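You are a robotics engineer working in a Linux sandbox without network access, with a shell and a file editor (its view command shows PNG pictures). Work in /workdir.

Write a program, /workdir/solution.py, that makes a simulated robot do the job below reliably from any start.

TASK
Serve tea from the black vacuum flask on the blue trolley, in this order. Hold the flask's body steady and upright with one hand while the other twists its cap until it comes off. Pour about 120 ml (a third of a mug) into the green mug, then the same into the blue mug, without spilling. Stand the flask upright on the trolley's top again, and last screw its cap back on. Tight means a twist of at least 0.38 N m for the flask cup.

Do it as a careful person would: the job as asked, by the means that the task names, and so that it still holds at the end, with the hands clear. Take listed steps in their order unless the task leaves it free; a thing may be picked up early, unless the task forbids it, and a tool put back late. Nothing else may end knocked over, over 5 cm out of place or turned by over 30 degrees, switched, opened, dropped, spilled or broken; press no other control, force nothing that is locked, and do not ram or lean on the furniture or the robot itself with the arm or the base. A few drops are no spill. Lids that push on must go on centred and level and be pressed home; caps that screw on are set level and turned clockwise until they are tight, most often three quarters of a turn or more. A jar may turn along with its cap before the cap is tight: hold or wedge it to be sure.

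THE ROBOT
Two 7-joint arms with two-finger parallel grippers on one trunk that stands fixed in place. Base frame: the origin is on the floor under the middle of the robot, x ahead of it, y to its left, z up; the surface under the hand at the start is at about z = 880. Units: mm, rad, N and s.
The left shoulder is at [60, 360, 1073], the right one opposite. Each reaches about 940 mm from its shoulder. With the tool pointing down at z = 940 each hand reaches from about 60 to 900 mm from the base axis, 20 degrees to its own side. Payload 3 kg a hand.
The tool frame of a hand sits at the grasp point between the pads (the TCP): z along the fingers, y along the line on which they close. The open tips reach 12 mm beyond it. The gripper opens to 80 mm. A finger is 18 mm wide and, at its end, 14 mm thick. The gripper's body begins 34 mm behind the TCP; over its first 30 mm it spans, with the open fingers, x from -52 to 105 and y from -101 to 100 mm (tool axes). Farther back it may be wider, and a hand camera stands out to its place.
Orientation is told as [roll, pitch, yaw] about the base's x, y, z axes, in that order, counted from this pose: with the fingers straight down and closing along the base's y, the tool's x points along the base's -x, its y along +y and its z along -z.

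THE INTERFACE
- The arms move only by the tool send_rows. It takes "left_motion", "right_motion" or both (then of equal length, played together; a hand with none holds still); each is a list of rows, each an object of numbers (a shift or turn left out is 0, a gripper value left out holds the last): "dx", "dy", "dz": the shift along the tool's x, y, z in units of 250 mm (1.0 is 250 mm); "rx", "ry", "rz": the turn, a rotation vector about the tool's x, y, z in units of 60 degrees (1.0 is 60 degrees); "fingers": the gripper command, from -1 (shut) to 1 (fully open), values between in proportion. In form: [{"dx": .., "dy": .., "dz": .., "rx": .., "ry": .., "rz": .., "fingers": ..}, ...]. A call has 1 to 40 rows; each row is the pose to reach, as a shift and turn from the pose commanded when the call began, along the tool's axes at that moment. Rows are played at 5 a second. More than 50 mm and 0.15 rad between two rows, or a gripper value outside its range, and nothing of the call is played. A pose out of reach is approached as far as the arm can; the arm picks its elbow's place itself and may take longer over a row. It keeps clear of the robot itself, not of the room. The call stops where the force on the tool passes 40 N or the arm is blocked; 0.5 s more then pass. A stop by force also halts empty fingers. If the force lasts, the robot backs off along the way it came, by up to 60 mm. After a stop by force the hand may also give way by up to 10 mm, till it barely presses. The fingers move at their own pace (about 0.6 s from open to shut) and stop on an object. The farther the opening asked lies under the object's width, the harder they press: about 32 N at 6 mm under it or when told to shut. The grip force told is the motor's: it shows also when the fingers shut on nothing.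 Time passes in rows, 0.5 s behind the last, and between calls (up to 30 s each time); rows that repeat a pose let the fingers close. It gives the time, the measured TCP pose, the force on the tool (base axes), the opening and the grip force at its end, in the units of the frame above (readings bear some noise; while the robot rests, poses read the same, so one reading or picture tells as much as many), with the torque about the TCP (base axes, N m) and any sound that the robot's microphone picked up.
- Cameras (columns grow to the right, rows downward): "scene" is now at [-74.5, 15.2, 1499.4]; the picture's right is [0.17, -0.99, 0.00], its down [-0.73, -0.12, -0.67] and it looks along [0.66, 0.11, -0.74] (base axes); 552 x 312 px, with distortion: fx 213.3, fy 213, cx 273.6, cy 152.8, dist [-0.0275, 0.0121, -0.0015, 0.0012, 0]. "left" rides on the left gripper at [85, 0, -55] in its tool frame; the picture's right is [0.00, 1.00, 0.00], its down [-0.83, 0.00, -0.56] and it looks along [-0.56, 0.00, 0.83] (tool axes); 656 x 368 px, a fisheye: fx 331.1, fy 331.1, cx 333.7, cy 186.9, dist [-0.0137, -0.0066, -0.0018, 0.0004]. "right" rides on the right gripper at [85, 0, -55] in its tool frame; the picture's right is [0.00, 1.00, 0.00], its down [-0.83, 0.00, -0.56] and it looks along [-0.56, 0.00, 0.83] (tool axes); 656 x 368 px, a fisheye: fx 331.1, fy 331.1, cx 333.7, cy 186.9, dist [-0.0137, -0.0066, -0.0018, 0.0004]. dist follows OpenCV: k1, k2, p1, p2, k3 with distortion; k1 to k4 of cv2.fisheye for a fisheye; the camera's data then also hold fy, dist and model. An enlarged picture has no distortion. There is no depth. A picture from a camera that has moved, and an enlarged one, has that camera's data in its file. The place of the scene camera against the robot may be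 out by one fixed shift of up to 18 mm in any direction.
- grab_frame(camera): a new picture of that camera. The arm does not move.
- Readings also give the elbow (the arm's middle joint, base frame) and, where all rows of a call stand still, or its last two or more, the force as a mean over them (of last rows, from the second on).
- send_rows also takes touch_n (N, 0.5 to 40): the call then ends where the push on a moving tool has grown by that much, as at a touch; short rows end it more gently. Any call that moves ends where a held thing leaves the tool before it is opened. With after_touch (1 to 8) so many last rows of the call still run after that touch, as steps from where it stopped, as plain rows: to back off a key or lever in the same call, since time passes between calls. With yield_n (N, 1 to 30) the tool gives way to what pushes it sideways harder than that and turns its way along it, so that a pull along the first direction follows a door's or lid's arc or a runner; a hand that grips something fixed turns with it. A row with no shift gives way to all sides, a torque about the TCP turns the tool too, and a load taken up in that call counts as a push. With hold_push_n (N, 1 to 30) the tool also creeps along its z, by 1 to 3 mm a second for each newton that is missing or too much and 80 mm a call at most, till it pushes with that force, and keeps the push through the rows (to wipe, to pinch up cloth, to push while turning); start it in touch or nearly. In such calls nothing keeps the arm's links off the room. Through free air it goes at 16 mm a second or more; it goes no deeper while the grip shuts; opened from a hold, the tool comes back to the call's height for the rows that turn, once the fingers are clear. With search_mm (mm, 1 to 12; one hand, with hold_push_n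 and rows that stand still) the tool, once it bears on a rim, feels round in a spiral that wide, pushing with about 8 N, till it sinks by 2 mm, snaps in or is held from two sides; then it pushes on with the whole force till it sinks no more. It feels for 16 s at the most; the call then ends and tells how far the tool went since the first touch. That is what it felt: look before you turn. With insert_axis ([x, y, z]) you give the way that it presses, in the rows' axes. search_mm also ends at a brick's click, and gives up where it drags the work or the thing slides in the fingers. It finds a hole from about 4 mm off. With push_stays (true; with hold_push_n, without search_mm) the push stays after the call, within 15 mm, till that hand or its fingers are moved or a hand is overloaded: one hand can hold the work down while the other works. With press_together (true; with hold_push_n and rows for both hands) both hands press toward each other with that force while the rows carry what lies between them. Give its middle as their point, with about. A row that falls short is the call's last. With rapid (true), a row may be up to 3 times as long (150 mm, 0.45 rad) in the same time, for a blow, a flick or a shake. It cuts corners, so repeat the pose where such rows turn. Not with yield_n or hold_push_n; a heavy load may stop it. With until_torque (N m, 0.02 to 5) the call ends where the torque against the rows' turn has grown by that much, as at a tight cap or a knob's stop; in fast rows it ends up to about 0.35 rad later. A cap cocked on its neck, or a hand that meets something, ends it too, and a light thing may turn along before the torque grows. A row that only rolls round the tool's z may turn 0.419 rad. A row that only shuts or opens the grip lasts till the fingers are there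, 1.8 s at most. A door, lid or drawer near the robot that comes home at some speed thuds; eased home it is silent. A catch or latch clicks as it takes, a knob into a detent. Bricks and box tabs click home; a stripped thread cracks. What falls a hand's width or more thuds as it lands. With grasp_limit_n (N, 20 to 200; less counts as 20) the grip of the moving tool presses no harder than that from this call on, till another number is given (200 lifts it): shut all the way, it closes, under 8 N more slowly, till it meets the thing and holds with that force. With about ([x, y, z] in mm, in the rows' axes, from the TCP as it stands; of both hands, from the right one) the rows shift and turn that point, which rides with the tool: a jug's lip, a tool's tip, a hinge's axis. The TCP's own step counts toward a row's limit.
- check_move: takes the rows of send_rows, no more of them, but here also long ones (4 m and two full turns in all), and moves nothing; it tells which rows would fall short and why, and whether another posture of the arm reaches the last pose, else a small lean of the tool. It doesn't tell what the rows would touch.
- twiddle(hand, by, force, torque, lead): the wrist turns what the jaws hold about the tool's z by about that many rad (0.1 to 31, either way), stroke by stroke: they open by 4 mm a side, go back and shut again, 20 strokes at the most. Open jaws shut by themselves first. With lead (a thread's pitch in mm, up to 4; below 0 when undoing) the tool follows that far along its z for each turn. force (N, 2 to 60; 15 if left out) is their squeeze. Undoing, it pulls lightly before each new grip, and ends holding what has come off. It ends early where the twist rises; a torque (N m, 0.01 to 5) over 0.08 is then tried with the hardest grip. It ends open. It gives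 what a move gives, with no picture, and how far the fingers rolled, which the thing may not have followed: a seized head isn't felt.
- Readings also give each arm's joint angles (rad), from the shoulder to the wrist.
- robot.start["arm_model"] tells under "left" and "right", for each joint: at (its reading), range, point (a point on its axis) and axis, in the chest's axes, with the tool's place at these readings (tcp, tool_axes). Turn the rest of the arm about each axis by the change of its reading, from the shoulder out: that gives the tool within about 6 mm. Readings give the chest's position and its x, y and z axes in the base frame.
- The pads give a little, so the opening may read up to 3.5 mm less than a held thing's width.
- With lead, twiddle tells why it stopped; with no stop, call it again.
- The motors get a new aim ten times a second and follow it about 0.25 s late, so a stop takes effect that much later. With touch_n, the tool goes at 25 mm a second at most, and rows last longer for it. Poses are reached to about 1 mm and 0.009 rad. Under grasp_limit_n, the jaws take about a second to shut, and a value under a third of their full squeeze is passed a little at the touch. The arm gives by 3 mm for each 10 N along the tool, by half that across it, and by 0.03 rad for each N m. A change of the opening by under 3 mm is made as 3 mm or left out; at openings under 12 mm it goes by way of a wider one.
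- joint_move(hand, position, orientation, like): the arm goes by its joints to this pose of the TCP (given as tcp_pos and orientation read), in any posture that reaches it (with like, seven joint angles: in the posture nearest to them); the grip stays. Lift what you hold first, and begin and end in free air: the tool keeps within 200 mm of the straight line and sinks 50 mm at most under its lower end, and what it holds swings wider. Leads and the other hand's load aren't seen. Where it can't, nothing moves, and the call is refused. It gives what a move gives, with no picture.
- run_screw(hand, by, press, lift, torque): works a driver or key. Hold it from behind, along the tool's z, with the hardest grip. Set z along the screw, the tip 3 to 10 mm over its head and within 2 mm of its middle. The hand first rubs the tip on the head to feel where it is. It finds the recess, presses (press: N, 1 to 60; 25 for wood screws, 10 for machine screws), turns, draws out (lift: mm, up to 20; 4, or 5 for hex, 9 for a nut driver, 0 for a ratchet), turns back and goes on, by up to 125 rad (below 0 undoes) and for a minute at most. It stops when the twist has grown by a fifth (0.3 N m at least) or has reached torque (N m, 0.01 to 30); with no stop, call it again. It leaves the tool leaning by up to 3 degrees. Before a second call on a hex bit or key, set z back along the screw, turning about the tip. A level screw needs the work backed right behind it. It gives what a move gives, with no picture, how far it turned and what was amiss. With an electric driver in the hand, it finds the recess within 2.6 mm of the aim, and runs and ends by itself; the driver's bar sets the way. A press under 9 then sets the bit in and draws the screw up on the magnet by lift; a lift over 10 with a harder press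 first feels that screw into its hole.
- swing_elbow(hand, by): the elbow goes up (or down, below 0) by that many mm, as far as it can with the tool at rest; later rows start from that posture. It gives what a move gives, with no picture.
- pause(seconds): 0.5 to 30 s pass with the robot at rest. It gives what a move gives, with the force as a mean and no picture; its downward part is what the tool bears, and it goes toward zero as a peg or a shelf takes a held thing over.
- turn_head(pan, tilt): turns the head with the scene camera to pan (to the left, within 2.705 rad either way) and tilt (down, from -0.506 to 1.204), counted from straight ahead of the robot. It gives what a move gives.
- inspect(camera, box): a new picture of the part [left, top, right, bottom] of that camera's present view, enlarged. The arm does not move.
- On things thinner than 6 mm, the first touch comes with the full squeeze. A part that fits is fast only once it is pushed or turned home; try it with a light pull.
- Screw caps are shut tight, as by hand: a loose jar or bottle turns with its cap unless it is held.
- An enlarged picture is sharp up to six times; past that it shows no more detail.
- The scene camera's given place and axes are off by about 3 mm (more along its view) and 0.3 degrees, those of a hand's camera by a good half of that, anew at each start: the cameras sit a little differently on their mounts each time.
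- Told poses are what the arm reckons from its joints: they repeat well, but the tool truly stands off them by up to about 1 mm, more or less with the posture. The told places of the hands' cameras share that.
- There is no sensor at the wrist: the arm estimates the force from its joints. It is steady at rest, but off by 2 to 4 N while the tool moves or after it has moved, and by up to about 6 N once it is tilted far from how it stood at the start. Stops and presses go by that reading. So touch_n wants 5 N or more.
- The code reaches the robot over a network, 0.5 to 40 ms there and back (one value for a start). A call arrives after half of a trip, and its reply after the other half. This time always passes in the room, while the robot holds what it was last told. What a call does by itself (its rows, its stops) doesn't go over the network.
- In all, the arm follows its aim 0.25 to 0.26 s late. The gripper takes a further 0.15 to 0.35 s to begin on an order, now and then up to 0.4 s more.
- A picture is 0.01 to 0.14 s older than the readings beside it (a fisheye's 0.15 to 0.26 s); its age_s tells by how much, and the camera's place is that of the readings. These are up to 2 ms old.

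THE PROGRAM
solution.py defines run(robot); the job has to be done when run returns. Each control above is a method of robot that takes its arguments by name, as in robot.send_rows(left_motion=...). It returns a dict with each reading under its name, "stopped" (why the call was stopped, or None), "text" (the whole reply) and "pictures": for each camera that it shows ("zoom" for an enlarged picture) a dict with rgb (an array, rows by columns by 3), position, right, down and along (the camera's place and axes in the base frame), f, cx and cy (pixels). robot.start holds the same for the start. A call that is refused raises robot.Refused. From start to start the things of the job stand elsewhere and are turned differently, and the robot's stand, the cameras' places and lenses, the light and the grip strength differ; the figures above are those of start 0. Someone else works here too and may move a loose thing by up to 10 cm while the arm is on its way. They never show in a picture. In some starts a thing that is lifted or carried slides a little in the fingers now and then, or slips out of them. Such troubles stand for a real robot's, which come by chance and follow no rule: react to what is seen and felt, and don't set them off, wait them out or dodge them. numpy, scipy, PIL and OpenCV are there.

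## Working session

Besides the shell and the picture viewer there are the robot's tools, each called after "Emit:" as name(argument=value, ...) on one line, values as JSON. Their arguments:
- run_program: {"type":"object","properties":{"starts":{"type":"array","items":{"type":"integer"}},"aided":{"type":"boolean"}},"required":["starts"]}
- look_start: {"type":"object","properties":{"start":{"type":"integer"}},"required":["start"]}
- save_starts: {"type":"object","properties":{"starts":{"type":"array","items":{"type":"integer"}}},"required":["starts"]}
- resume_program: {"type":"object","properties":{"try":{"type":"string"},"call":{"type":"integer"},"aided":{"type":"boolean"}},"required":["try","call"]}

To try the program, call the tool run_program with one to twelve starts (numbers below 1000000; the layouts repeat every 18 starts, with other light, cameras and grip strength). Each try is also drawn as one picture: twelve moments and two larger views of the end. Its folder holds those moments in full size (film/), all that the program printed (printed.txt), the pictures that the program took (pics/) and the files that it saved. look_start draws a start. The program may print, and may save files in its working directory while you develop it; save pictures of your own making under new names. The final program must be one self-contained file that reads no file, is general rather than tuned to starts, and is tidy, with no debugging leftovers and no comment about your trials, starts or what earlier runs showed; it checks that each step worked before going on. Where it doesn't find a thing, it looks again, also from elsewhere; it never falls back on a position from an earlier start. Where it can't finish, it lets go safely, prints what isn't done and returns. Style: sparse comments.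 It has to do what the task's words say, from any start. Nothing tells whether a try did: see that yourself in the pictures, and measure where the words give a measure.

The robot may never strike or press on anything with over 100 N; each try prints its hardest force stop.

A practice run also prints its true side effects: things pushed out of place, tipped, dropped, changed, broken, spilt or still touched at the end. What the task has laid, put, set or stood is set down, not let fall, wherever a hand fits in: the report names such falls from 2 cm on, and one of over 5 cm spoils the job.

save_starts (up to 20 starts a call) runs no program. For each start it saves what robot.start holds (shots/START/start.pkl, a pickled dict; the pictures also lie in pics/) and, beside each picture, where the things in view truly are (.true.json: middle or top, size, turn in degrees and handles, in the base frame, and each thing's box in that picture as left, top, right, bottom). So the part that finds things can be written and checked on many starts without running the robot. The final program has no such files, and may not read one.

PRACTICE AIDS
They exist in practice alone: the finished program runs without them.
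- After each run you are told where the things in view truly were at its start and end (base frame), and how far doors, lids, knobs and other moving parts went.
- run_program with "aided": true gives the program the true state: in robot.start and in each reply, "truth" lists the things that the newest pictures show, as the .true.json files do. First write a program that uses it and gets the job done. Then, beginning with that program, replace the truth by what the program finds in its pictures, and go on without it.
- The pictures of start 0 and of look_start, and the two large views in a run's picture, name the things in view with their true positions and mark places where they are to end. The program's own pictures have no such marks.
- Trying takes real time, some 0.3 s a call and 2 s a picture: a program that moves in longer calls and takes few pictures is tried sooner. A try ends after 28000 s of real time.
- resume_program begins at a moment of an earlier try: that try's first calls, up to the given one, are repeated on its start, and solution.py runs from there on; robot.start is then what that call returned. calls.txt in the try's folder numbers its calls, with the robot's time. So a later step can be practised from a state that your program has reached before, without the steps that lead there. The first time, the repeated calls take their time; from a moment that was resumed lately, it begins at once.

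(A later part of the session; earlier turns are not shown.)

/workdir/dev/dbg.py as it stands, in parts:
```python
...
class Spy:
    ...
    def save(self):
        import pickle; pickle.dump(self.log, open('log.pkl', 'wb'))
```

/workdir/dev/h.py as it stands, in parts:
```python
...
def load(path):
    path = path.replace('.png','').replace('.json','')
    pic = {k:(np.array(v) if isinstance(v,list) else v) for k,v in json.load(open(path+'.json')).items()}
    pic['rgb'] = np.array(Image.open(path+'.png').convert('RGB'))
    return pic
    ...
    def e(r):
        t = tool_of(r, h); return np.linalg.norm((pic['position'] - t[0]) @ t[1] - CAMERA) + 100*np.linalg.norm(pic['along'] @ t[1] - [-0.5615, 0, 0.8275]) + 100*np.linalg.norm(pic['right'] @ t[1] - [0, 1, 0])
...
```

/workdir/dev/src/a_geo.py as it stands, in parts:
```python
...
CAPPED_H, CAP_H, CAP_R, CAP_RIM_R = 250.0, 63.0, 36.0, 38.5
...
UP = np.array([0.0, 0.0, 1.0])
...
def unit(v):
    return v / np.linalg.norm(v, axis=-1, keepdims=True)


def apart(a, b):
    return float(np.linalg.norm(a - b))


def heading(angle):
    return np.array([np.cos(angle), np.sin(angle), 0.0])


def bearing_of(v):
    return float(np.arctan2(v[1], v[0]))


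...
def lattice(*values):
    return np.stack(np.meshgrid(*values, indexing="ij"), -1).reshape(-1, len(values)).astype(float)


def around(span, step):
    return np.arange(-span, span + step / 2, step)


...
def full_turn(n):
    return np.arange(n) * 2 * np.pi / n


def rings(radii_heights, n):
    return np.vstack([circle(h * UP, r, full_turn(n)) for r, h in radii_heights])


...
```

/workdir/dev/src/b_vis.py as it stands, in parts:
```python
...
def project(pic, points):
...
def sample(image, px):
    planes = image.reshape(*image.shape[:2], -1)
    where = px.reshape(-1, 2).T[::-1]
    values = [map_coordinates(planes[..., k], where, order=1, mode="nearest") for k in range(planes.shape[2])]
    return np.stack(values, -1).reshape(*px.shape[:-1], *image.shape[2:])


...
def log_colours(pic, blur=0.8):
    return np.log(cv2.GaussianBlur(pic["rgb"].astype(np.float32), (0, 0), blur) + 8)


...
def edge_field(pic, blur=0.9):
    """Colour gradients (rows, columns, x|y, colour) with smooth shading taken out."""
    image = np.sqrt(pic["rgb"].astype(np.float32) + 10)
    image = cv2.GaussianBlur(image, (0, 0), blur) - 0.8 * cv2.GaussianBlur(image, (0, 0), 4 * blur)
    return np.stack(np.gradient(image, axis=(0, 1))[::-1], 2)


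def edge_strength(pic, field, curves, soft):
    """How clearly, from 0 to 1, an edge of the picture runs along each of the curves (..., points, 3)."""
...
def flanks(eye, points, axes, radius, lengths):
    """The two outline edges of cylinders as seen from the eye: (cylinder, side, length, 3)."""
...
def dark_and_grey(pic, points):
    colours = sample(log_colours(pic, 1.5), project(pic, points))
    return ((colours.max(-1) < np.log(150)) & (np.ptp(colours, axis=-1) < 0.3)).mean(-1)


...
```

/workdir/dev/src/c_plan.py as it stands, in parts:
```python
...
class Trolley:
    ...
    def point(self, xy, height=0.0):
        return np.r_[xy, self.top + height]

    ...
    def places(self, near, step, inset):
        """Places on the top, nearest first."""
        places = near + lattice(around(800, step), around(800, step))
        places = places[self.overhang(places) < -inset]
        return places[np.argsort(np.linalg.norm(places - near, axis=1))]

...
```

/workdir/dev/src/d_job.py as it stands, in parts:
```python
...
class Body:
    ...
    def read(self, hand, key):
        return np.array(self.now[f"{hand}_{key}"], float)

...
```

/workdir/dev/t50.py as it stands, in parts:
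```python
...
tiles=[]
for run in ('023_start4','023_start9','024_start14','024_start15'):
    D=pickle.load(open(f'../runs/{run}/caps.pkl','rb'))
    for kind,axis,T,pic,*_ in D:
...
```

View /tmp/caps.png

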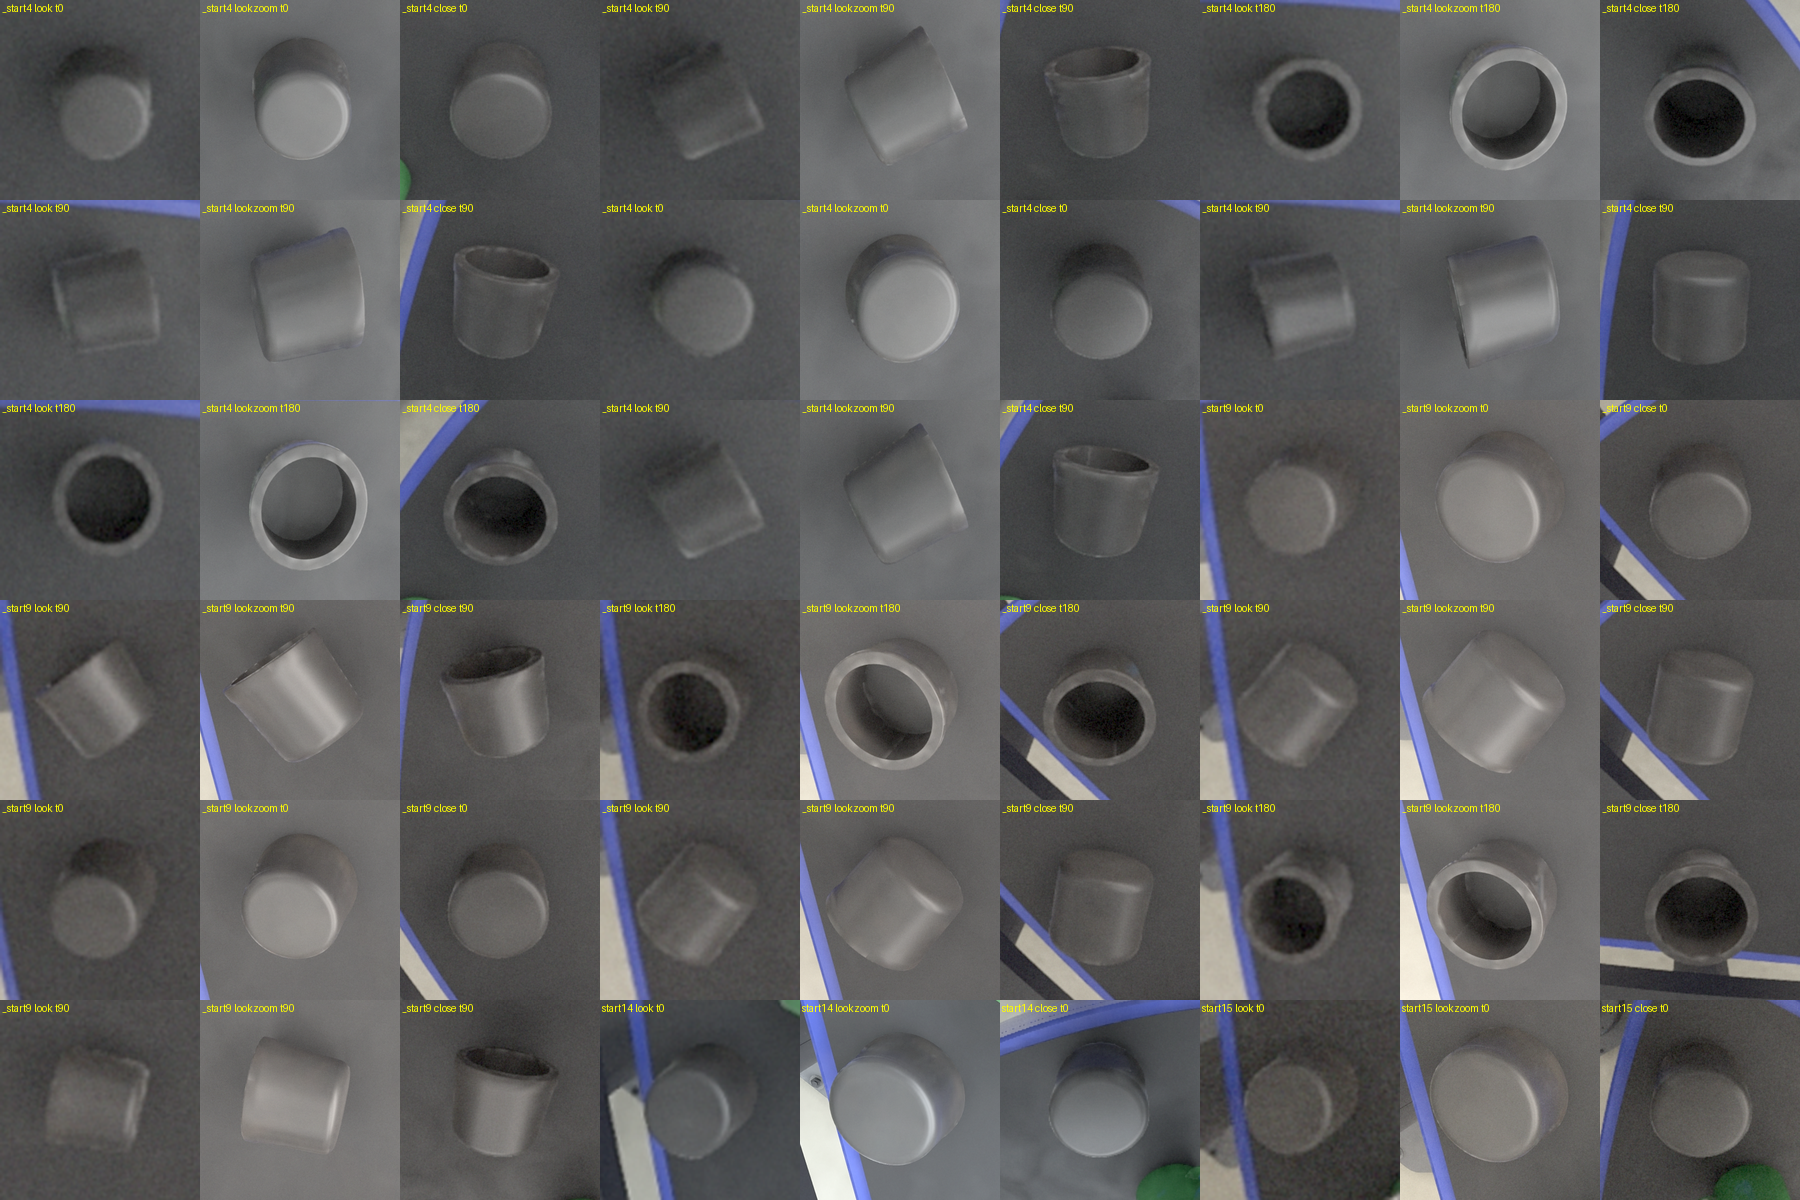

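```bash
cd /workdir/dev && cat > capf.py <<'E'
def cap_poses(places, top, azimuths):
    """Middles and axes, toward the crown, of a cap that stands or lies along one of the azimuths at each place."""
    axes = np.array([UP if a is None else heading(a) for a in azimuths])
    heights = top + np.where(axes[:, 2], CAP_H / 2, CAP_R)
    middles = np.c_[np.repeat(places, len(axes), 0), np.tile(heights, len(places))]
    return middles, np.tile(axes, (len(places), 1))


def cap_rings(eye, middles, axes, radius, height, angles):
    """Points round the cap at a height over its mouth; the angles count from the side that faces the eye."""
    side = unit(np.cross(axes, eye - middles))
    spokes = np.cos(angles)[:, None] * np.cross(side, axes)[:, None] + np.sin(angles)[:, None] * side[:, None]
    return (middles + (height - CAP_H / 2) * axes)[:, None] + radius * spokes


def cap_outline(pic, field, middles, axes, soft, n=12):
    eye, half = pic["position"], np.linspace(-1.3, 1.3, n)
    crown_seen = ((eye - middles) * axes).sum(1) > 0
    sense = np.where(crown_seen, 1, -1)[:, None, None]
    def arc(r, h, s):
        ring = cap_rings(eye, middles, axes, r, h, half); c = (middles + (h - CAP_H / 2) * axes)[:, None]
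        return c + s * (ring - c)
    ends = np.stack([arc(34.5, 61, -sense), arc(38.5, 1, sense)], 1)
    sides = flanks(eye, middles, axes, CAP_R, np.linspace(-20, 22, n))
    return edge_strength(pic, field, np.concatenate([ends, sides], 1), soft)
E
cat > t51.py <<'E'
from h import *
exec(open('capf.py').read())
tiles=[]
for run in ('023_start4','023_start9','024_start14','024_start15'):
    D=pickle.load(open(f'../runs/{run}/caps.pkl','rb'))
    for kind,axis,T,pic,tool,fl,things,cen,turn,top in D:
        if kind!='lookzoom': continue
        c=np.array(T['centre'])
        f=edge_field(pic,4); 
        best=None
        az=[None]+list(full_turn(24))
        m,a=cap_poses(c[:2]+lattice(around(14,2),around(14,2)),top,az)
        m=np.vstack([m,m[a[:,2]>.5]]); a=np.vstack([a,-a[a[:,2]>.5]])
        t=time.time(); e=cap_outline(pic,f,m,a,0.01); s=e.mean(1); k=s.argmax()
        up=s[a[:,2]>.5].max(); dn=s[a[:,2]<-.5].max(); ly=s[abs(a[:,2])<.5].max(); opp=s[a@a[k]<-.9].max()
        print(run,T['tilt'],axis,'->',a[k],m[k]-c,e[k],f'up {up:.2f} dn {dn:.2f} ly {ly:.2f} opp {opp:.2f} {time.time()-t:.2f}s')
E
python3 t51.py
```

```text
023_start4 0 [0. 0. 1.] -> [0. 0. 1.] [ 2.   -2.    3.05] [0.68 0.7  0.69 0.94] up 0.75 dn 0.68 ly 0.62 opp 0.68 0.09s
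023_start4 90 [-0.87 -0.5  -0.  ] -> [0.87 0.5  0.  ] [-2.    8.    3.55] [0.77 0.63 0.33 0.74] up 0.55 dn 0.51 ly 0.62 opp 0.60 0.08s
023_start4 180 [-0. -0. -1.] -> [0. 0. 1.] [ 4.   -2.    3.05] [0.94 0.77 0.93 0.84] up 0.87 dn 0.86 ly 0.74 opp 0.86 0.08s
023_start4 90 [-0.97 -0.26  0.  ] -> [0.97 0.26 0.  ] [4.   0.   2.55] [0.87 0.59 0.68 0.72] up 0.56 dn 0.58 ly 0.72 opp 0.68 0.08s
023_start4 0 [0. 0. 1.] -> [0. 0. 1.] [ 2.   -2.    3.05] [0.73 0.91 0.89 0.79] up 0.83 dn 0.78 ly 0.68 opp 0.78 0.08s
023_start4 90 [0.97 0.26 0.  ] -> [-0.97 -0.26  0.  ] [-2.   -2.    2.55] [0.77 0.66 0.63 0.57] up 0.62 dn 0.58 ly 0.66 opp 0.66 0.07s
023_start4 180 [-0. -0. -1.] -> [-0. -0. -1.] [0.   2.   3.05] [0.79 0.94 0.95 0.92] up 0.84 dn 0.90 ly 0.72 opp 0.84 0.08s
023_start4 90 [-0.87 -0.5  -0.  ] -> [0.87 0.5  0.  ] [2.   2.   2.55] [0.91 0.35 0.51 0.73] up 0.56 dn 0.52 ly 0.62 opp 0.57 0.07s
023_start9 0 [0. 0. 1.] -> [-0. -0. -1.] [4.   4.   4.02] [0.7  0.54 0.88 0.65] up 0.67 dn 0.69 ly 0.60 opp 0.67 0.08s
023_start9 90 [ 0.5  -0.87 -0.  ] -> [-0.5   0.87  0.  ] [0.   4.   4.52] [0.65 0.57 0.89 0.66] up 0.63 dn 0.62 ly 0.69 opp 0.68 0.08s
023_start9 180 [-0. -0. -1.] -> [0. 0. 1.] [-2.    0.    4.02] [0.95 0.61 0.84 0.84] up 0.81 dn 0.79 ly 0.74 opp 0.79 0.07s
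023_start9 90 [0.71 0.71 0.  ] -> [-0. -0. -1.] [ 0.    2.   -0.98] [0.67 0.73 0.69 0.78] up 0.68 dn 0.72 ly 0.71 opp 0.68 0.07s
023_start9 0 [0. 0. 1.] -> [-0. -0. -1.] [2.   4.   4.02] [0.62 0.54 0.84 0.7 ] up 0.68 dn 0.68 ly 0.64 opp 0.68 0.08s
023_start9 90 [0.71 0.71 0.  ] -> [0. 0. 1.] [-2.   -2.   -0.98] [0.71 0.59 0.72 0.75] up 0.69 dn 0.69 ly 0.67 opp 0.69 0.09s
023_start9 180 [-0. -0. -1.] -> [0. 0. 1.] [-2.   -2.    4.02] [0.91 0.76 0.77 0.66] up 0.78 dn 0.75 ly 0.73 opp 0.75 0.08s
023_start9 90 [ 0.97 -0.26  0.  ] -> [ 0.97 -0.26  0.  ] [2.   6.   3.52] [0.82 0.72 0.49 0.65] up 0.58 dn 0.61 ly 0.67 opp 0.64 0.08s
024_start14 0 [0. 0. 1.] -> [0. 0. 1.] [-2.    2.    3.19] [0.84 0.72 0.73 0.67] up 0.74 dn 0.69 ly 0.71 opp 0.69 0.08s
024_start15 0 [0. 0. 1.] -> [0. 0. 1.] [-2.    4.    0.99] [0.77 0.7  0.83 0.79] up 0.77 dn 0.73 ly 0.70 opp 0.73 0.08s
```

```bash
cd /workdir/dev && cat > t52.py <<'E'
from h import *
tiles=[]
for run in ('023_start4','023_start9','024_start14','024_start15'):
    D=pickle.load(open(f'../runs/{run}/caps.pkl','rb'))
    for kind,axis,T,pic,*_ in D:
        if kind!='lookzoom': continue
        f=edge_field(pic,1.2); g=np.linalg.norm(f.reshape(*f.shape[:2],-1),axis=-1)
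        print(np.percentile(g,[50,90,97]), pic['rgb'].shape, pic['f'])
        im=Image.fromarray((255*g/(g+0.05)).astype(np.uint8)).resize((320,320),Image.LANCZOS); tiles.append(im)
n=6; W=Image.new('RGB',(320*n,320*((len(tiles)+n-1)//n)))
for i,t in enumerate(tiles): W.paste(t,(320*(i%n),320*(i//n)))
W.save('/tmp/caps.png'); print(W.size)
E
python3 t52.py
```

```text
[0.04 0.07 0.11] (656, 656, 3) 1758.4
[0.04 0.07 0.12] (656, 656, 3) 1428.3
[0.04 0.11 0.34] (656, 656, 3) 1523.2
[0.04 0.08 0.21] (656, 656, 3) 1477.2
[0.04 0.07 0.15] (656, 656, 3) 1455.2
[0.04 0.08 0.2 ] (656, 656, 3) 1456.7
[0.04 0.11 0.36] (656, 656, 3) 1542.4
[0.04 0.08 0.18] (656, 656, 3) 1489.2
[0.05 0.16 0.46] (656, 656, 3) 1378.7
[0.05 0.11 0.35] (656, 656, 3) 1577.1
[0.06 0.2  0.58] (656, 656, 3) 1391.7
[0.05 0.15 0.49] (656, 656, 3) 1410.5
[0.05 0.09 0.23] (656, 656, 3) 1762.7
[0.05 0.11 0.32] (656, 656, 3) 1627.8
[0.05 0.16 0.53] (656, 656, 3) 1507.5
[0.05 0.08 0.12] (656, 656, 3) 1723.4
[0.03 0.15 0.53] (656, 656, 3) 1445.2
[0.07 0.17 0.45] (656, 656, 3) 1360.8
(1920, 960)
```

View /tmp/caps.png

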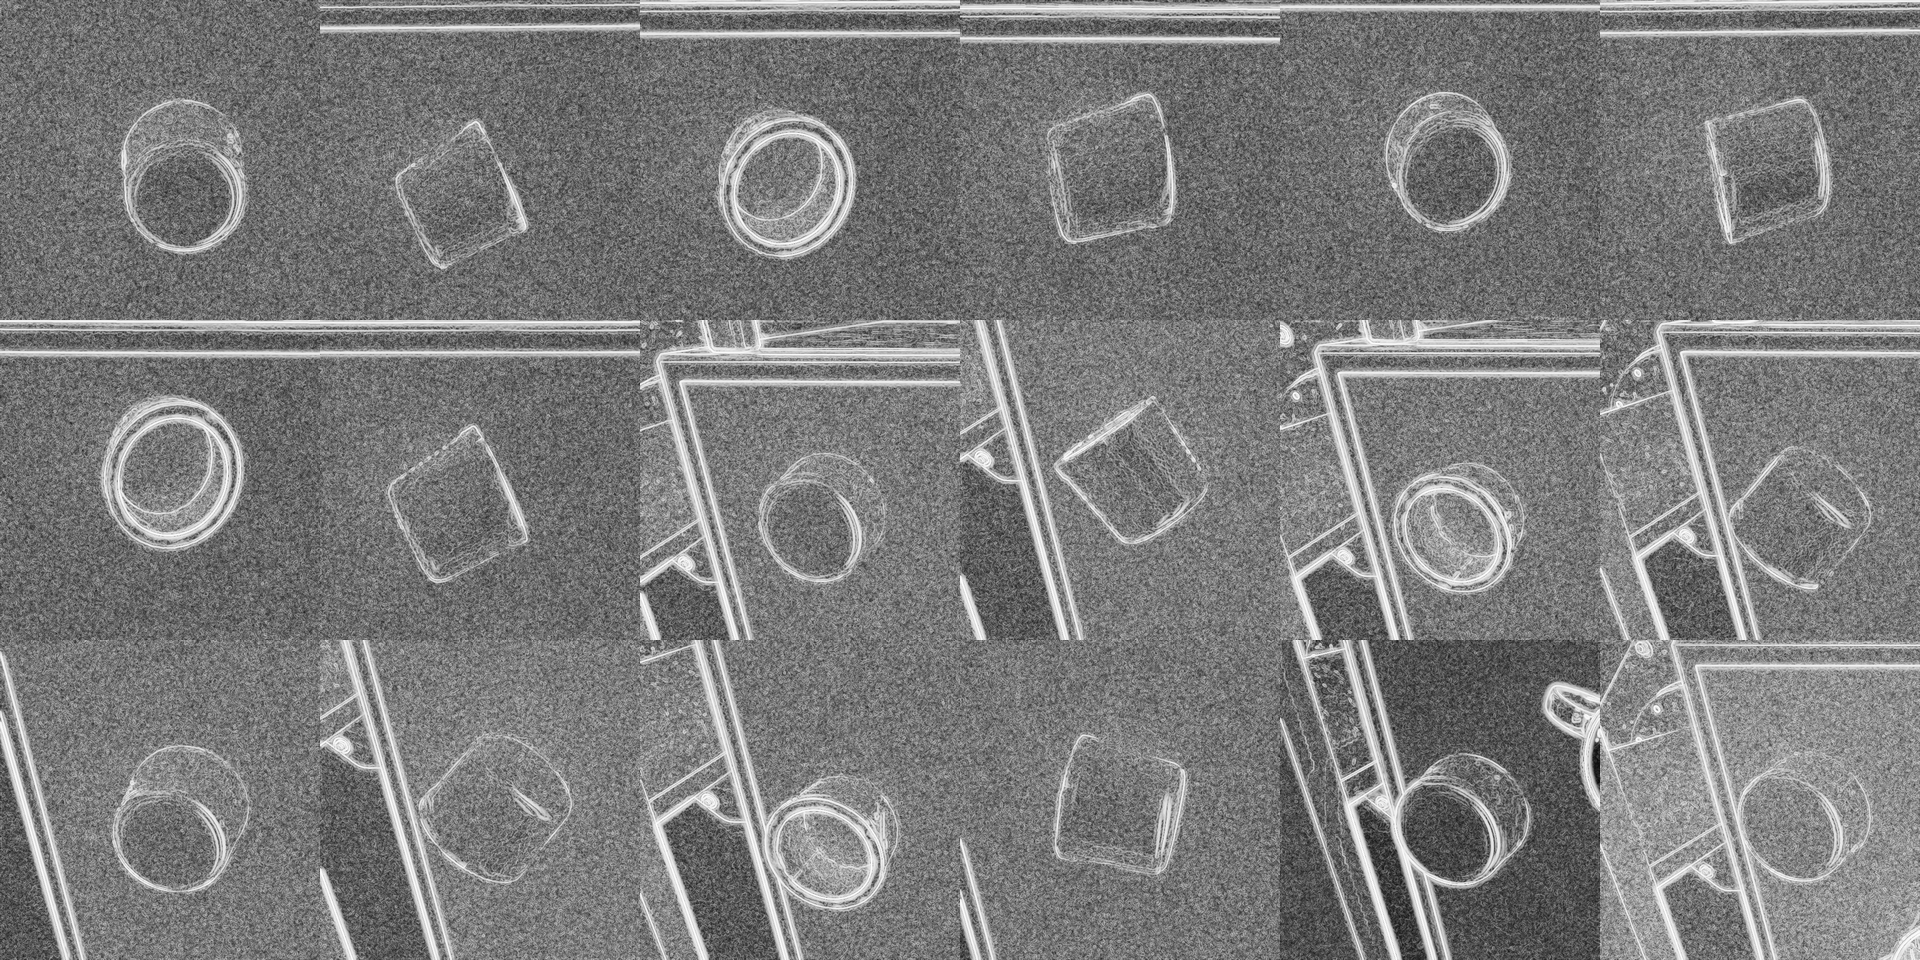

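```bash
cd /workdir/dev && cat > t53.py <<'E'
from h import *
tiles=[]
for run in ('023_start4','023_start9'):
    D=pickle.load(open(f'../runs/{run}/caps.pkl','rb'))
    for kind,axis,T,pic,*_ in D:
        if kind!='lookzoom' or T['tilt']!=90: continue
        c=np.array(T['centre']); v=unit(pic['position']-c); s=unit(np.cross(axis,v)); a=np.cross(v,s)
        print(T, np.degrees(np.arcsin(axis@v)))
        g=around(48,0.2); P=c+g[:,None,None]*s+g[None,:,None]*a
        im=sample(pic['rgb'].astype(float).mean(2),project(pic,P)); im=cv2.GaussianBlur(im,(0,0),1); lo,hi=np.percentile(im,[1,95])
        im=Image.fromarray(np.clip((im-lo)/(hi-lo)*255,0,255).astype(np.uint8)).convert('RGB'); d=ImageDraw.Draw(im)
        for x in range(-40,41,10):
            for y in range(-40,41,10): d.point((240+5*x,240+5*y),fill=(255,0,0)); d.point((241+5*x,240+5*y),fill=(255,0,0))
        tiles.append(im)
n=4; W=Image.new('RGB',(481*n,481*((len(tiles)+n-1)//n)))
for i,t in enumerate(tiles): W.paste(t,(481*(i%n),481*(i//n)))
W.save('/tmp/caps.png'); print(W.size)
E
python3 t53.py
```

```text
{'name': 'flask cup', 'centre': [582.0, 110.0, 918.0], 'size': [73.0, 71.0, 63.0], 'yaw': 120.0, 'tilt': 90, 'foot_top_z': [875.0, 962.0]} -0.112748765729287
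{'name': 'flask cup', 'centre': [612.0, 136.0, 919.0], 'size': [73.0, 71.0, 63.0], 'yaw': -75.0, 'tilt': 90, 'foot_top_z': [878.0, 961.0]} 8.439454657584841
{'name': 'flask cup', 'centre': [602.0, 133.0, 919.0], 'size': [73.0, 71.0, 63.0], 'yaw': -75.0, 'tilt': 90, 'foot_top_z': [872.0, 967.0]} -7.088178809195663
{'name': 'flask cup', 'centre': [581.0, 123.0, 919.0], 'size': [73.0, 71.0, 63.0], 'yaw': 121.0, 'tilt': 90, 'foot_top_z': [875.0, 964.0]} 0.566721741117319
{'name': 'flask cup', 'centre': [445.0, 86.0, 918.0], 'size': [73.0, 71.0, 63.0], 'yaw': 30.0, 'tilt': 90, 'foot_top_z': [871.0, 966.0]} -6.5446946657959595
{'name': 'flask cup', 'centre': [438.0, 112.0, 919.0], 'size': [73.0, 71.0, 63.0], 'yaw': -46.0, 'tilt': 90, 'foot_top_z': [873.0, 966.0]} 24.507417480654482
{'name': 'flask cup', 'centre': [440.0, 59.0, 919.0], 'size': [73.0, 71.0, 63.0], 'yaw': -45.0, 'tilt': 90, 'foot_top_z': [869.0, 970.0]} 27.791746033550158
{'name': 'flask cup', 'centre': [487.0, 39.0, 919.0], 'size': [73.0, 71.0, 63.0], 'yaw': 75.0, 'tilt': 90, 'foot_top_z': [878.0, 961.0]} 6.533714640387818
(1924, 962)
```

View /tmp/caps.png

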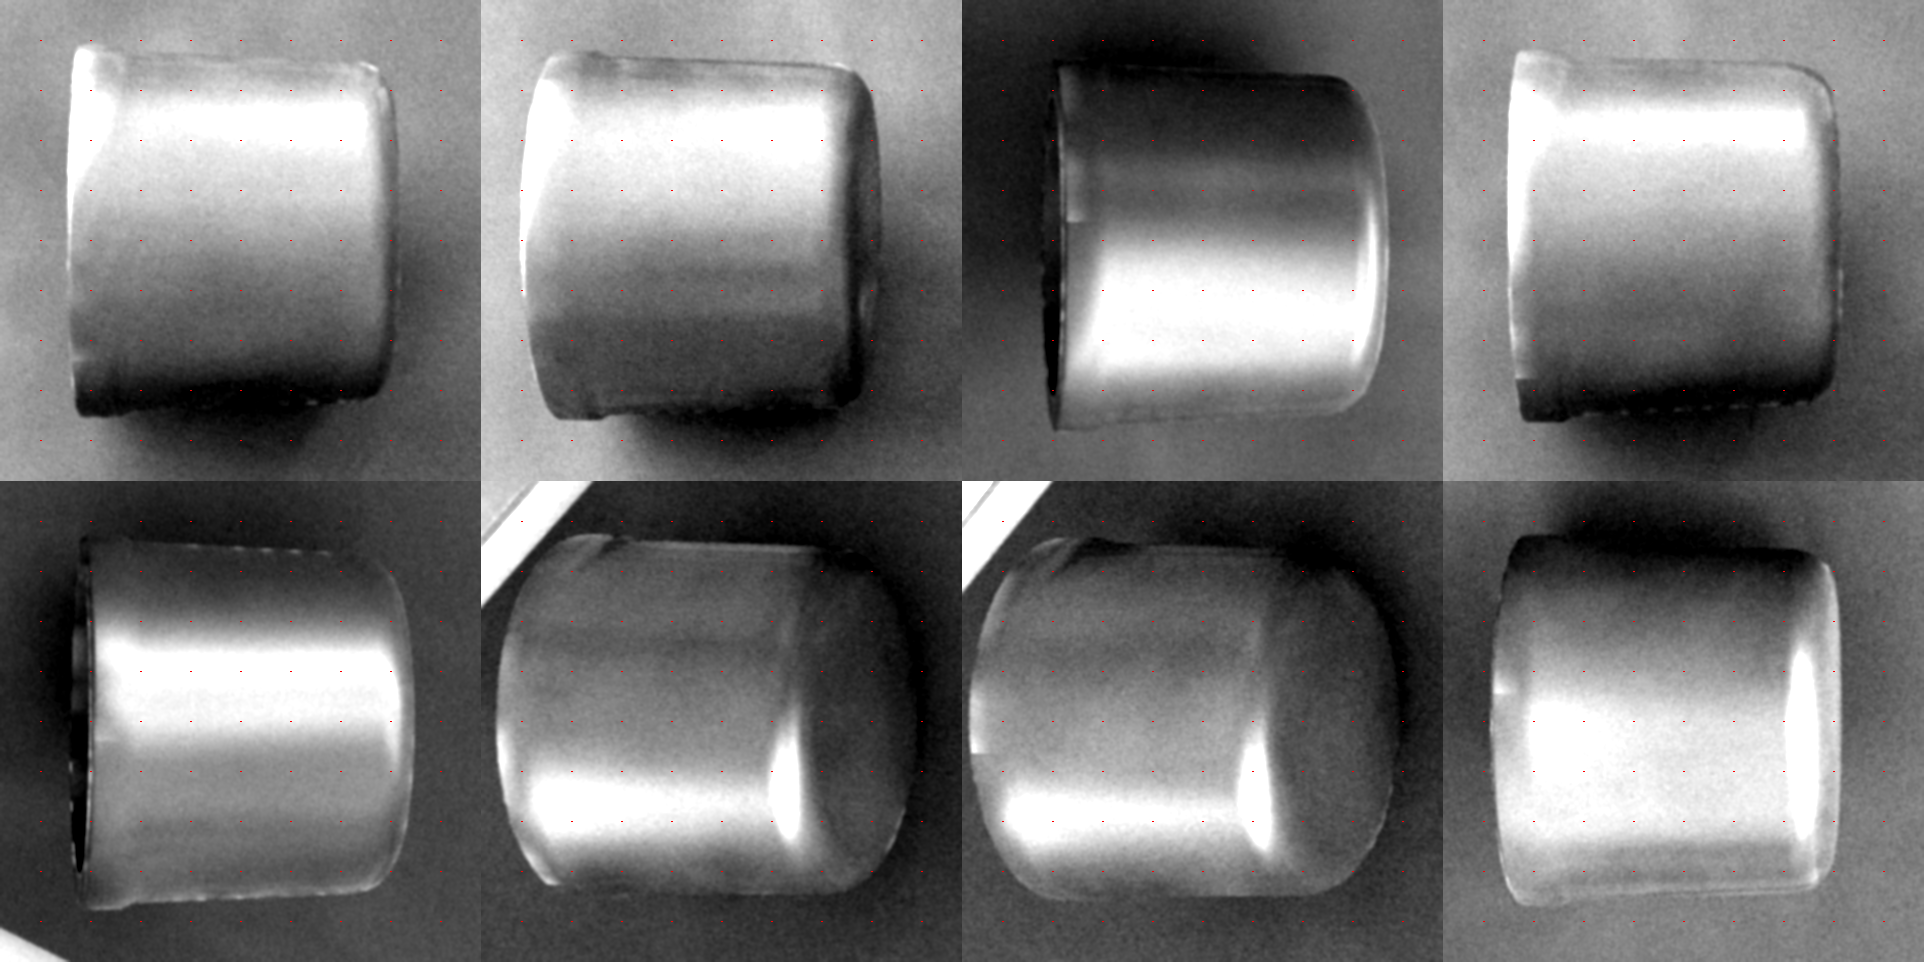

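```bash
cd /workdir/dev && cat > capf.py <<'E'
def cap_axes(azimuths):
    return np.array([unit(heading(a) - 0.05 * UP) for a in azimuths])


def cap_outline(eye, middles, axes, n):
    """The outline of caps whose axes point to their crowns: (cap, mouth|crown|flank|flank, point, 3)."""
    view, middles, axes = unit(eye - middles)[:, None], middles[:, None], axes[:, None]
    side, facing = unit(np.cross(axes, view)), (axes * view).sum(-1, keepdims=True)
    t, s = np.linspace(-1.4, 1.4, n)[:, None], np.linspace(0, 1, n)[:, None]
    spokes = np.sign(facing - 0.01) * np.cos(t) * np.cross(side, axes) + np.sin(t) * side
    rounding = unit(np.abs((spokes * view).sum(-1, keepdims=True)) * axes - np.abs(facing) * spokes)
    wall = [(46 * s - 21) * axes + k * (35.8 - 2.1 * s) * side for k in (1, -1)]
    return middles[:, None] + np.stack([37 * spokes - 31 * axes, 26.3 * axes - 29 * spokes + 4.8 * rounding, *wall], 1)


def fit_cap(pic, field, places, top, axes, soft, n=16):
    heights = top + np.where(np.abs(axes[:, 2]) > 0.5, CAP_H / 2, CAP_R)
    middles = np.c_[np.repeat(places, len(axes), 0), np.tile(heights, len(places))]
    axes = np.tile(axes, (len(places), 1))
    curves = cap_outline(pic["position"], middles, axes, n)
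    lengths = np.linalg.norm(np.diff(project(pic, curves), axis=-2), axis=-1).sum(-1)
    score = (edge_strength(pic, field, curves, soft) * lengths).sum(1) / lengths.sum(1)
    k = score.argmax()
    return score[k], middles[k], axes[k]
E
cat > t51.py <<'E'
from h import *
exec(open('capf.py').read())
b1,s1,b2,s2=map(float,sys.argv[1:5])
rng=np.random.default_rng(0)
for run in ('023_start4','023_start9','024_start14','024_start15'):
    D=pickle.load(open(f'../runs/{run}/caps.pkl','rb'))
    for kind,axis,T,pic,tool,fl,things,cen,turn,top in D:
        if kind!='lookzoom': continue
        c=np.array(T['centre']); t=time.time()
        f1,f2=edge_field(pic,b1),edge_field(pic,b2); res=[]
        g=c[:2]+rng.uniform(-5,5,2)
        for ax in ([UP],[-UP],*cap_axes(full_turn(24)).reshape(4,6,3)):
            s,m,a=fit_cap(pic,f1,g+lattice(around(14,2),around(14,2)),top,np.array(ax),s1,10)
            ax=a[None] if abs(a[2])>.5 else cap_axes(bearing_of(a)+around(.15,.03))
            res.append(fit_cap(pic,f2,m[:2]+lattice(around(3,.6),around(3,.6)),top,ax,s2))
        s,m,a=max(res,key=lambda r:r[0])
        print(run,T['tilt'],'OK ' if a@axis>.98 else 'BAD',f'{a@axis:.3f}',m-c,np.array([r[0] for r in res]),f'margin {max(r[0] for r in res if r[2]@axis>.95)-max(r[0] for r in res if r[2]@axis<.95):.2f} {time.time()-t:.2f}s')
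E
python3 t51.py 4 0.02 2 0.04; python3 t51.py 4 0.02 1.5 0.1
```

```text
023_start4 0 OK  1.000 [0.77 0.3  3.05] [0.66 0.49 0.34 0.41 0.42 0.41] margin 0.17 0.29s
023_start4 90 OK  0.999 [2.81 1.37 3.55] [0.32 0.32 0.41 0.3  0.53 0.35] margin 0.12 0.27s
023_start4 180 OK  1.000 [0.53 0.93 3.05] [0.6  0.68 0.51 0.46 0.48 0.51] margin 0.08 0.26s
023_start4 90 OK  0.999 [ 1.67 -0.31  2.55] [0.27 0.28 0.45 0.49 0.58 0.43] margin 0.09 0.25s
023_start4 0 OK  1.000 [1.04 0.35 3.05] [0.7  0.52 0.44 0.4  0.42 0.45] margin 0.19 0.26s
023_start4 90 OK  0.998 [-0.24 -0.37  2.55] [0.28 0.28 0.47 0.37 0.44 0.37] margin 0.04 0.26s
023_start4 180 OK  1.000 [1.57 0.74 3.05] [0.63 0.69 0.52 0.49 0.52 0.5 ] margin 0.06 0.27s
023_start4 90 BAD -0.998 [ 0.5  -0.64  2.55] [0.34 0.28 0.44 0.33 0.44 0.36] margin -0.00 0.26s
023_start9 0 OK  1.000 [2.63 1.61 4.02] [0.51 0.41 0.36 0.32 0.38 0.37] margin 0.10 0.25s
023_start9 90 OK  0.999 [0.6  3.23 4.52] [0.34 0.39 0.43 0.5  0.38 0.54] margin 0.04 0.25s
023_start9 180 OK  1.000 [0.48 1.04 4.02] [0.6  0.64 0.56 0.54 0.5  0.52] margin 0.05 0.25s
023_start9 90 OK  0.998 [0.31 0.87 3.52] [0.47 0.45 0.67 0.4  0.53 0.39] margin 0.13 0.25s
023_start9 0 OK  1.000 [0.95 3.44 4.02] [0.57 0.42 0.4  0.37 0.45 0.44] margin 0.12 0.26s
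023_start9 90 OK  0.999 [0.37 0.81 3.52] [0.47 0.47 0.63 0.37 0.47 0.35] margin 0.15 0.26s
023_start9 180 OK  1.000 [0.46 1.5  4.02] [0.63 0.71 0.57 0.57 0.55 0.56] margin 0.07 0.25s
023_start9 90 OK  0.998 [-0.72  2.89  3.52] [0.33 0.31 0.41 0.47 0.39 0.55] margin 0.08 0.26s
024_start14 0 OK  1.000 [-0.45  0.21  3.19] [0.73 0.59 0.51 0.41 0.54 0.45] margin 0.14 0.25s
024_start15 0 OK  1.000 [0.25 2.1  0.99] [0.74 0.57 0.47 0.48 0.5  0.45] margin 0.17 0.25s
023_start4 0 OK  1.000 [ 1.37 -0.3   3.05] [0.46 0.33 0.22 0.28 0.27 0.26] margin 0.13 0.30s
023_start4 90 OK  0.999 [2.81 0.77 3.55] [0.2  0.22 0.29 0.22 0.39 0.24] margin 0.09 0.27s
023_start4 180 OK  1.000 [0.53 0.33 3.05] [0.49 0.52 0.36 0.34 0.35 0.37] margin 0.03 0.26s
023_start4 90 OK  0.998 [ 1.67 -0.31  2.55] [0.16 0.17 0.34 0.32 0.42 0.29] margin 0.08 0.26s
023_start4 0 OK  1.000 [1.04 0.35 3.05] [0.53 0.32 0.3  0.28 0.29 0.32] margin 0.20 0.26s
023_start4 90 OK  0.997 [-0.84  0.23  2.55] [0.19 0.19 0.34 0.26 0.33 0.26] margin 0.01 0.26s
023_start4 180 OK  1.000 [0.97 0.74 3.05] [0.45 0.54 0.4  0.35 0.39 0.37] margin 0.09 0.27s
023_start4 90 BAD -0.998 [ 0.5  -0.04  2.55] [0.22 0.18 0.33 0.25 0.3  0.26] margin -0.02 0.26s
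023_start9 0 OK  1.000 [2.63 1.61 4.02] [0.37 0.28 0.24 0.2  0.27 0.25] margin 0.10 0.25s
023_start9 90 OK  0.998 [1.8  0.23 4.52] [0.22 0.28 0.28 0.4  0.27 0.42] margin 0.02 0.25s
023_start9 180 OK  1.000 [1.08 1.64 4.02] [0.43 0.48 0.45 0.38 0.36 0.39] margin 0.03 0.25s
023_start9 90 OK  0.999 [0.91 1.47 3.52] [0.31 0.31 0.51 0.27 0.37 0.29] margin 0.14 0.25s
023_start9 0 OK  1.000 [0.95 3.44 4.02] [0.4  0.29 0.27 0.24 0.32 0.29] margin 0.08 0.25s
023_start9 90 OK  0.999 [0.37 0.81 3.52] [0.3  0.31 0.44 0.25 0.3  0.25] margin 0.13 0.25s
023_start9 180 OK  1.000 [1.06 2.1  4.02] [0.47 0.56 0.44 0.43 0.42 0.44] margin 0.09 0.26s
023_start9 90 OK  0.998 [-0.72  2.89  3.52] [0.22 0.23 0.32 0.32 0.3  0.4 ] margin 0.08 0.25s
024_start14 0 OK  1.000 [-0.45  0.21  3.19] [0.56 0.41 0.36 0.27 0.4  0.34] margin 0.15 0.26s
024_start15 0 OK  1.000 [0.25 2.1  0.99] [0.59 0.41 0.33 0.33 0.35 0.33] margin 0.18 0.24s
```

```bash
cd /workdir/dev && cat >> capf.py <<'E'


def cap_table(pic, field, places, top, axes, soft, n):
    heights = top + np.where(np.abs(axes[:, 2]) > 0.5, CAP_H / 2, CAP_R)
    middles = np.c_[np.repeat(places, len(axes), 0), np.tile(heights, len(places))]
    axes = np.tile(axes, (len(places), 1))
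    curves = cap_outline(pic["position"], middles, axes, n)
    lengths = np.linalg.norm(np.diff(project(pic, curves), axis=-2), axis=-1).sum(-1)
    return (edge_strength(pic, field, curves, soft) * lengths).sum(1) / lengths.sum(1), middles, axes


def hollow(pic, middle, axis):
    facing = unit(pic["position"] - middle) @ axis
    end = middle + np.sign(facing) * 31 * axis
    u = unit(np.cross(axis, pic["position"] - middle)); v = np.cross(axis, u); t = full_turn(24)[:, None]
    g = [sample(log_colours(pic, 1.0).mean(-1), project(pic, end + r * (np.cos(t) * u + np.sin(t) * v))) for r in (33, 25, 15)]
    return facing, np.mean(g[0] - g[1]), np.mean(g[0] - g[2])
E
cat > t54.py <<'E'
from h import *
exec(open('capf.py').read())
b,soft,step=map(float,sys.argv[1:4])
for run in ('023_start4','023_start9','024_start14','024_start15'):
    D=pickle.load(open(f'../runs/{run}/caps.pkl','rb'))
    for kind,axis,T,pic,tool,fl,things,cen,turn,top in D:
        if kind!='look': continue
        c=np.array(T['centre']); t=time.time(); tr=Trolley(cen,turn); tr.top=top
        pl=tr.places(cen,step,15)
        for xy in [things['green'],things['blue'],fl[:2]]: pl=pl[np.linalg.norm(pl-xy,axis=1)>70]
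        pl=pl[dark_and_grey(pic,np.c_[pl,np.full(len(pl),top)][:,None]+rings([(20,55),(20,15)],6))>.9]
        s,m,a=cap_table(pic,edge_field(pic,b),pl,top,np.vstack([UP,cap_axes(full_turn(16)[:8])]),soft,8)
        out=[]
        for _ in range(5):
            k=s.argmax(); out.append(f'{s[k]:.2f}/{apart(m[k,:2],c[:2]):.0f}'); s=s*(np.linalg.norm(m-m[k],axis=1)>50)
        print(run,T['tilt'],len(pl),out,f'{time.time()-t:.1f}s')
E
python3 t54.py 1.4 0.04 5;python3 t54.py 2 0.04 5
```

```text
023_start4 0 5219 ['0.74/3', '0.69/249', '0.57/295', '0.53/272', '0.52/203'] 0.7s
023_start4 90 5389 ['0.66/264', '0.56/199', '0.55/323', '0.53/4', '0.50/203'] 0.6s
023_start4 180 5185 ['0.84/9', '0.69/266', '0.55/333', '0.54/187', '0.49/280'] 0.5s
023_start4 90 5179 ['0.67/288', '0.59/5', '0.58/330', '0.54/154', '0.50/316'] 0.5s
023_start4 0 5285 ['0.75/2', '0.68/271', '0.55/332', '0.51/191', '0.47/287'] 0.5s
023_start4 90 5282 ['0.67/284', '0.59/4', '0.56/329', '0.51/153', '0.48/308'] 0.5s
023_start4 180 5239 ['0.82/6', '0.67/245', '0.56/355', '0.54/202', '0.48/281'] 0.6s
023_start4 90 5216 ['0.70/260', '0.58/5', '0.56/337', '0.53/198', '0.47/309'] 0.5s
023_start9 0 5277 ['0.66/6', '0.55/470', '0.53/66', '0.53/424', '0.49/285'] 0.6s
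023_start9 90 5412 ['0.68/19', '0.57/82', '0.55/475', '0.52/416', '0.47/280'] 0.6s
023_start9 180 5565 ['0.73/22', '0.59/63', '0.53/430', '0.52/499', '0.50/335'] 0.6s
023_start9 90 5291 ['0.79/4', '0.57/66', '0.52/483', '0.52/432', '0.51/279'] 0.6s
023_start9 0 5480 ['0.73/2', '0.56/420', '0.54/427', '0.52/167', '0.51/254'] 0.6s
023_start9 90 5328 ['0.79/4', '0.57/455', '0.53/443', '0.53/118', '0.51/313'] 0.5s
023_start9 180 5345 ['0.82/6', '0.53/470', '0.53/436', '0.52/107', '0.51/407'] 0.6s
023_start9 90 5332 ['0.57/407', '0.55/12', '0.54/395', '0.50/156', '0.50/272'] 0.7s
024_start14 0 5169 ['0.80/3', '0.60/81', '0.54/444', '0.49/487', '0.46/464'] 0.5s
024_start15 0 5743 ['0.74/1', '0.56/164', '0.56/57', '0.55/443', '0.54/75'] 0.6s
023_start4 0 5219 ['0.75/3', '0.73/249', '0.55/298', '0.52/276', '0.48/203'] 0.6s
023_start4 90 5389 ['0.71/264', '0.53/323', '0.52/199', '0.50/15', '0.47/182'] 0.6s
023_start4 180 5185 ['0.85/8', '0.71/266', '0.55/330', '0.53/182', '0.47/183'] 0.5s
023_start4 90 5179 ['0.71/288', '0.54/2', '0.54/322', '0.51/151', '0.48/204'] 0.6s
023_start4 0 5285 ['0.76/2', '0.69/271', '0.53/321', '0.52/186', '0.50/184'] 0.5s
023_start4 90 5282 ['0.71/284', '0.58/4', '0.54/325', '0.51/174', '0.47/216'] 0.5s
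023_start4 180 5239 ['0.85/6', '0.72/245', '0.57/354', '0.51/192', '0.47/161'] 0.5s
023_start4 90 5216 ['0.71/260', '0.55/327', '0.55/0', '0.52/192', '0.48/198'] 0.5s
023_start9 0 5277 ['0.70/6', '0.55/478', '0.53/64', '0.49/424', '0.47/274'] 0.5s
023_start9 90 5412 ['0.72/14', '0.54/466', '0.53/87', '0.50/416', '0.47/404'] 0.6s
023_start9 180 5565 ['0.75/16', '0.57/60', '0.55/419', '0.52/483', '0.50/278'] 0.6s
023_start9 90 5291 ['0.79/4', '0.54/471', '0.53/66', '0.51/434', '0.49/274'] 0.6s
023_start9 0 5480 ['0.75/2', '0.54/420', '0.52/435', '0.50/167', '0.48/354'] 0.6s
023_start9 90 5328 ['0.79/4', '0.57/455', '0.53/443', '0.51/118', '0.46/397'] 0.6s
023_start9 180 5345 ['0.81/6', '0.54/446', '0.51/452', '0.50/107', '0.48/298'] 0.6s
023_start9 90 5332 ['0.57/7', '0.54/395', '0.54/391', '0.50/145', '0.47/266'] 0.6s
024_start14 0 5169 ['0.78/3', '0.61/81', '0.52/448', '0.48/473', '0.46/527'] 0.5s
024_start15 0 5743 ['0.70/6', '0.55/56', '0.55/75', '0.51/448', '0.51/154'] 0.6s
```

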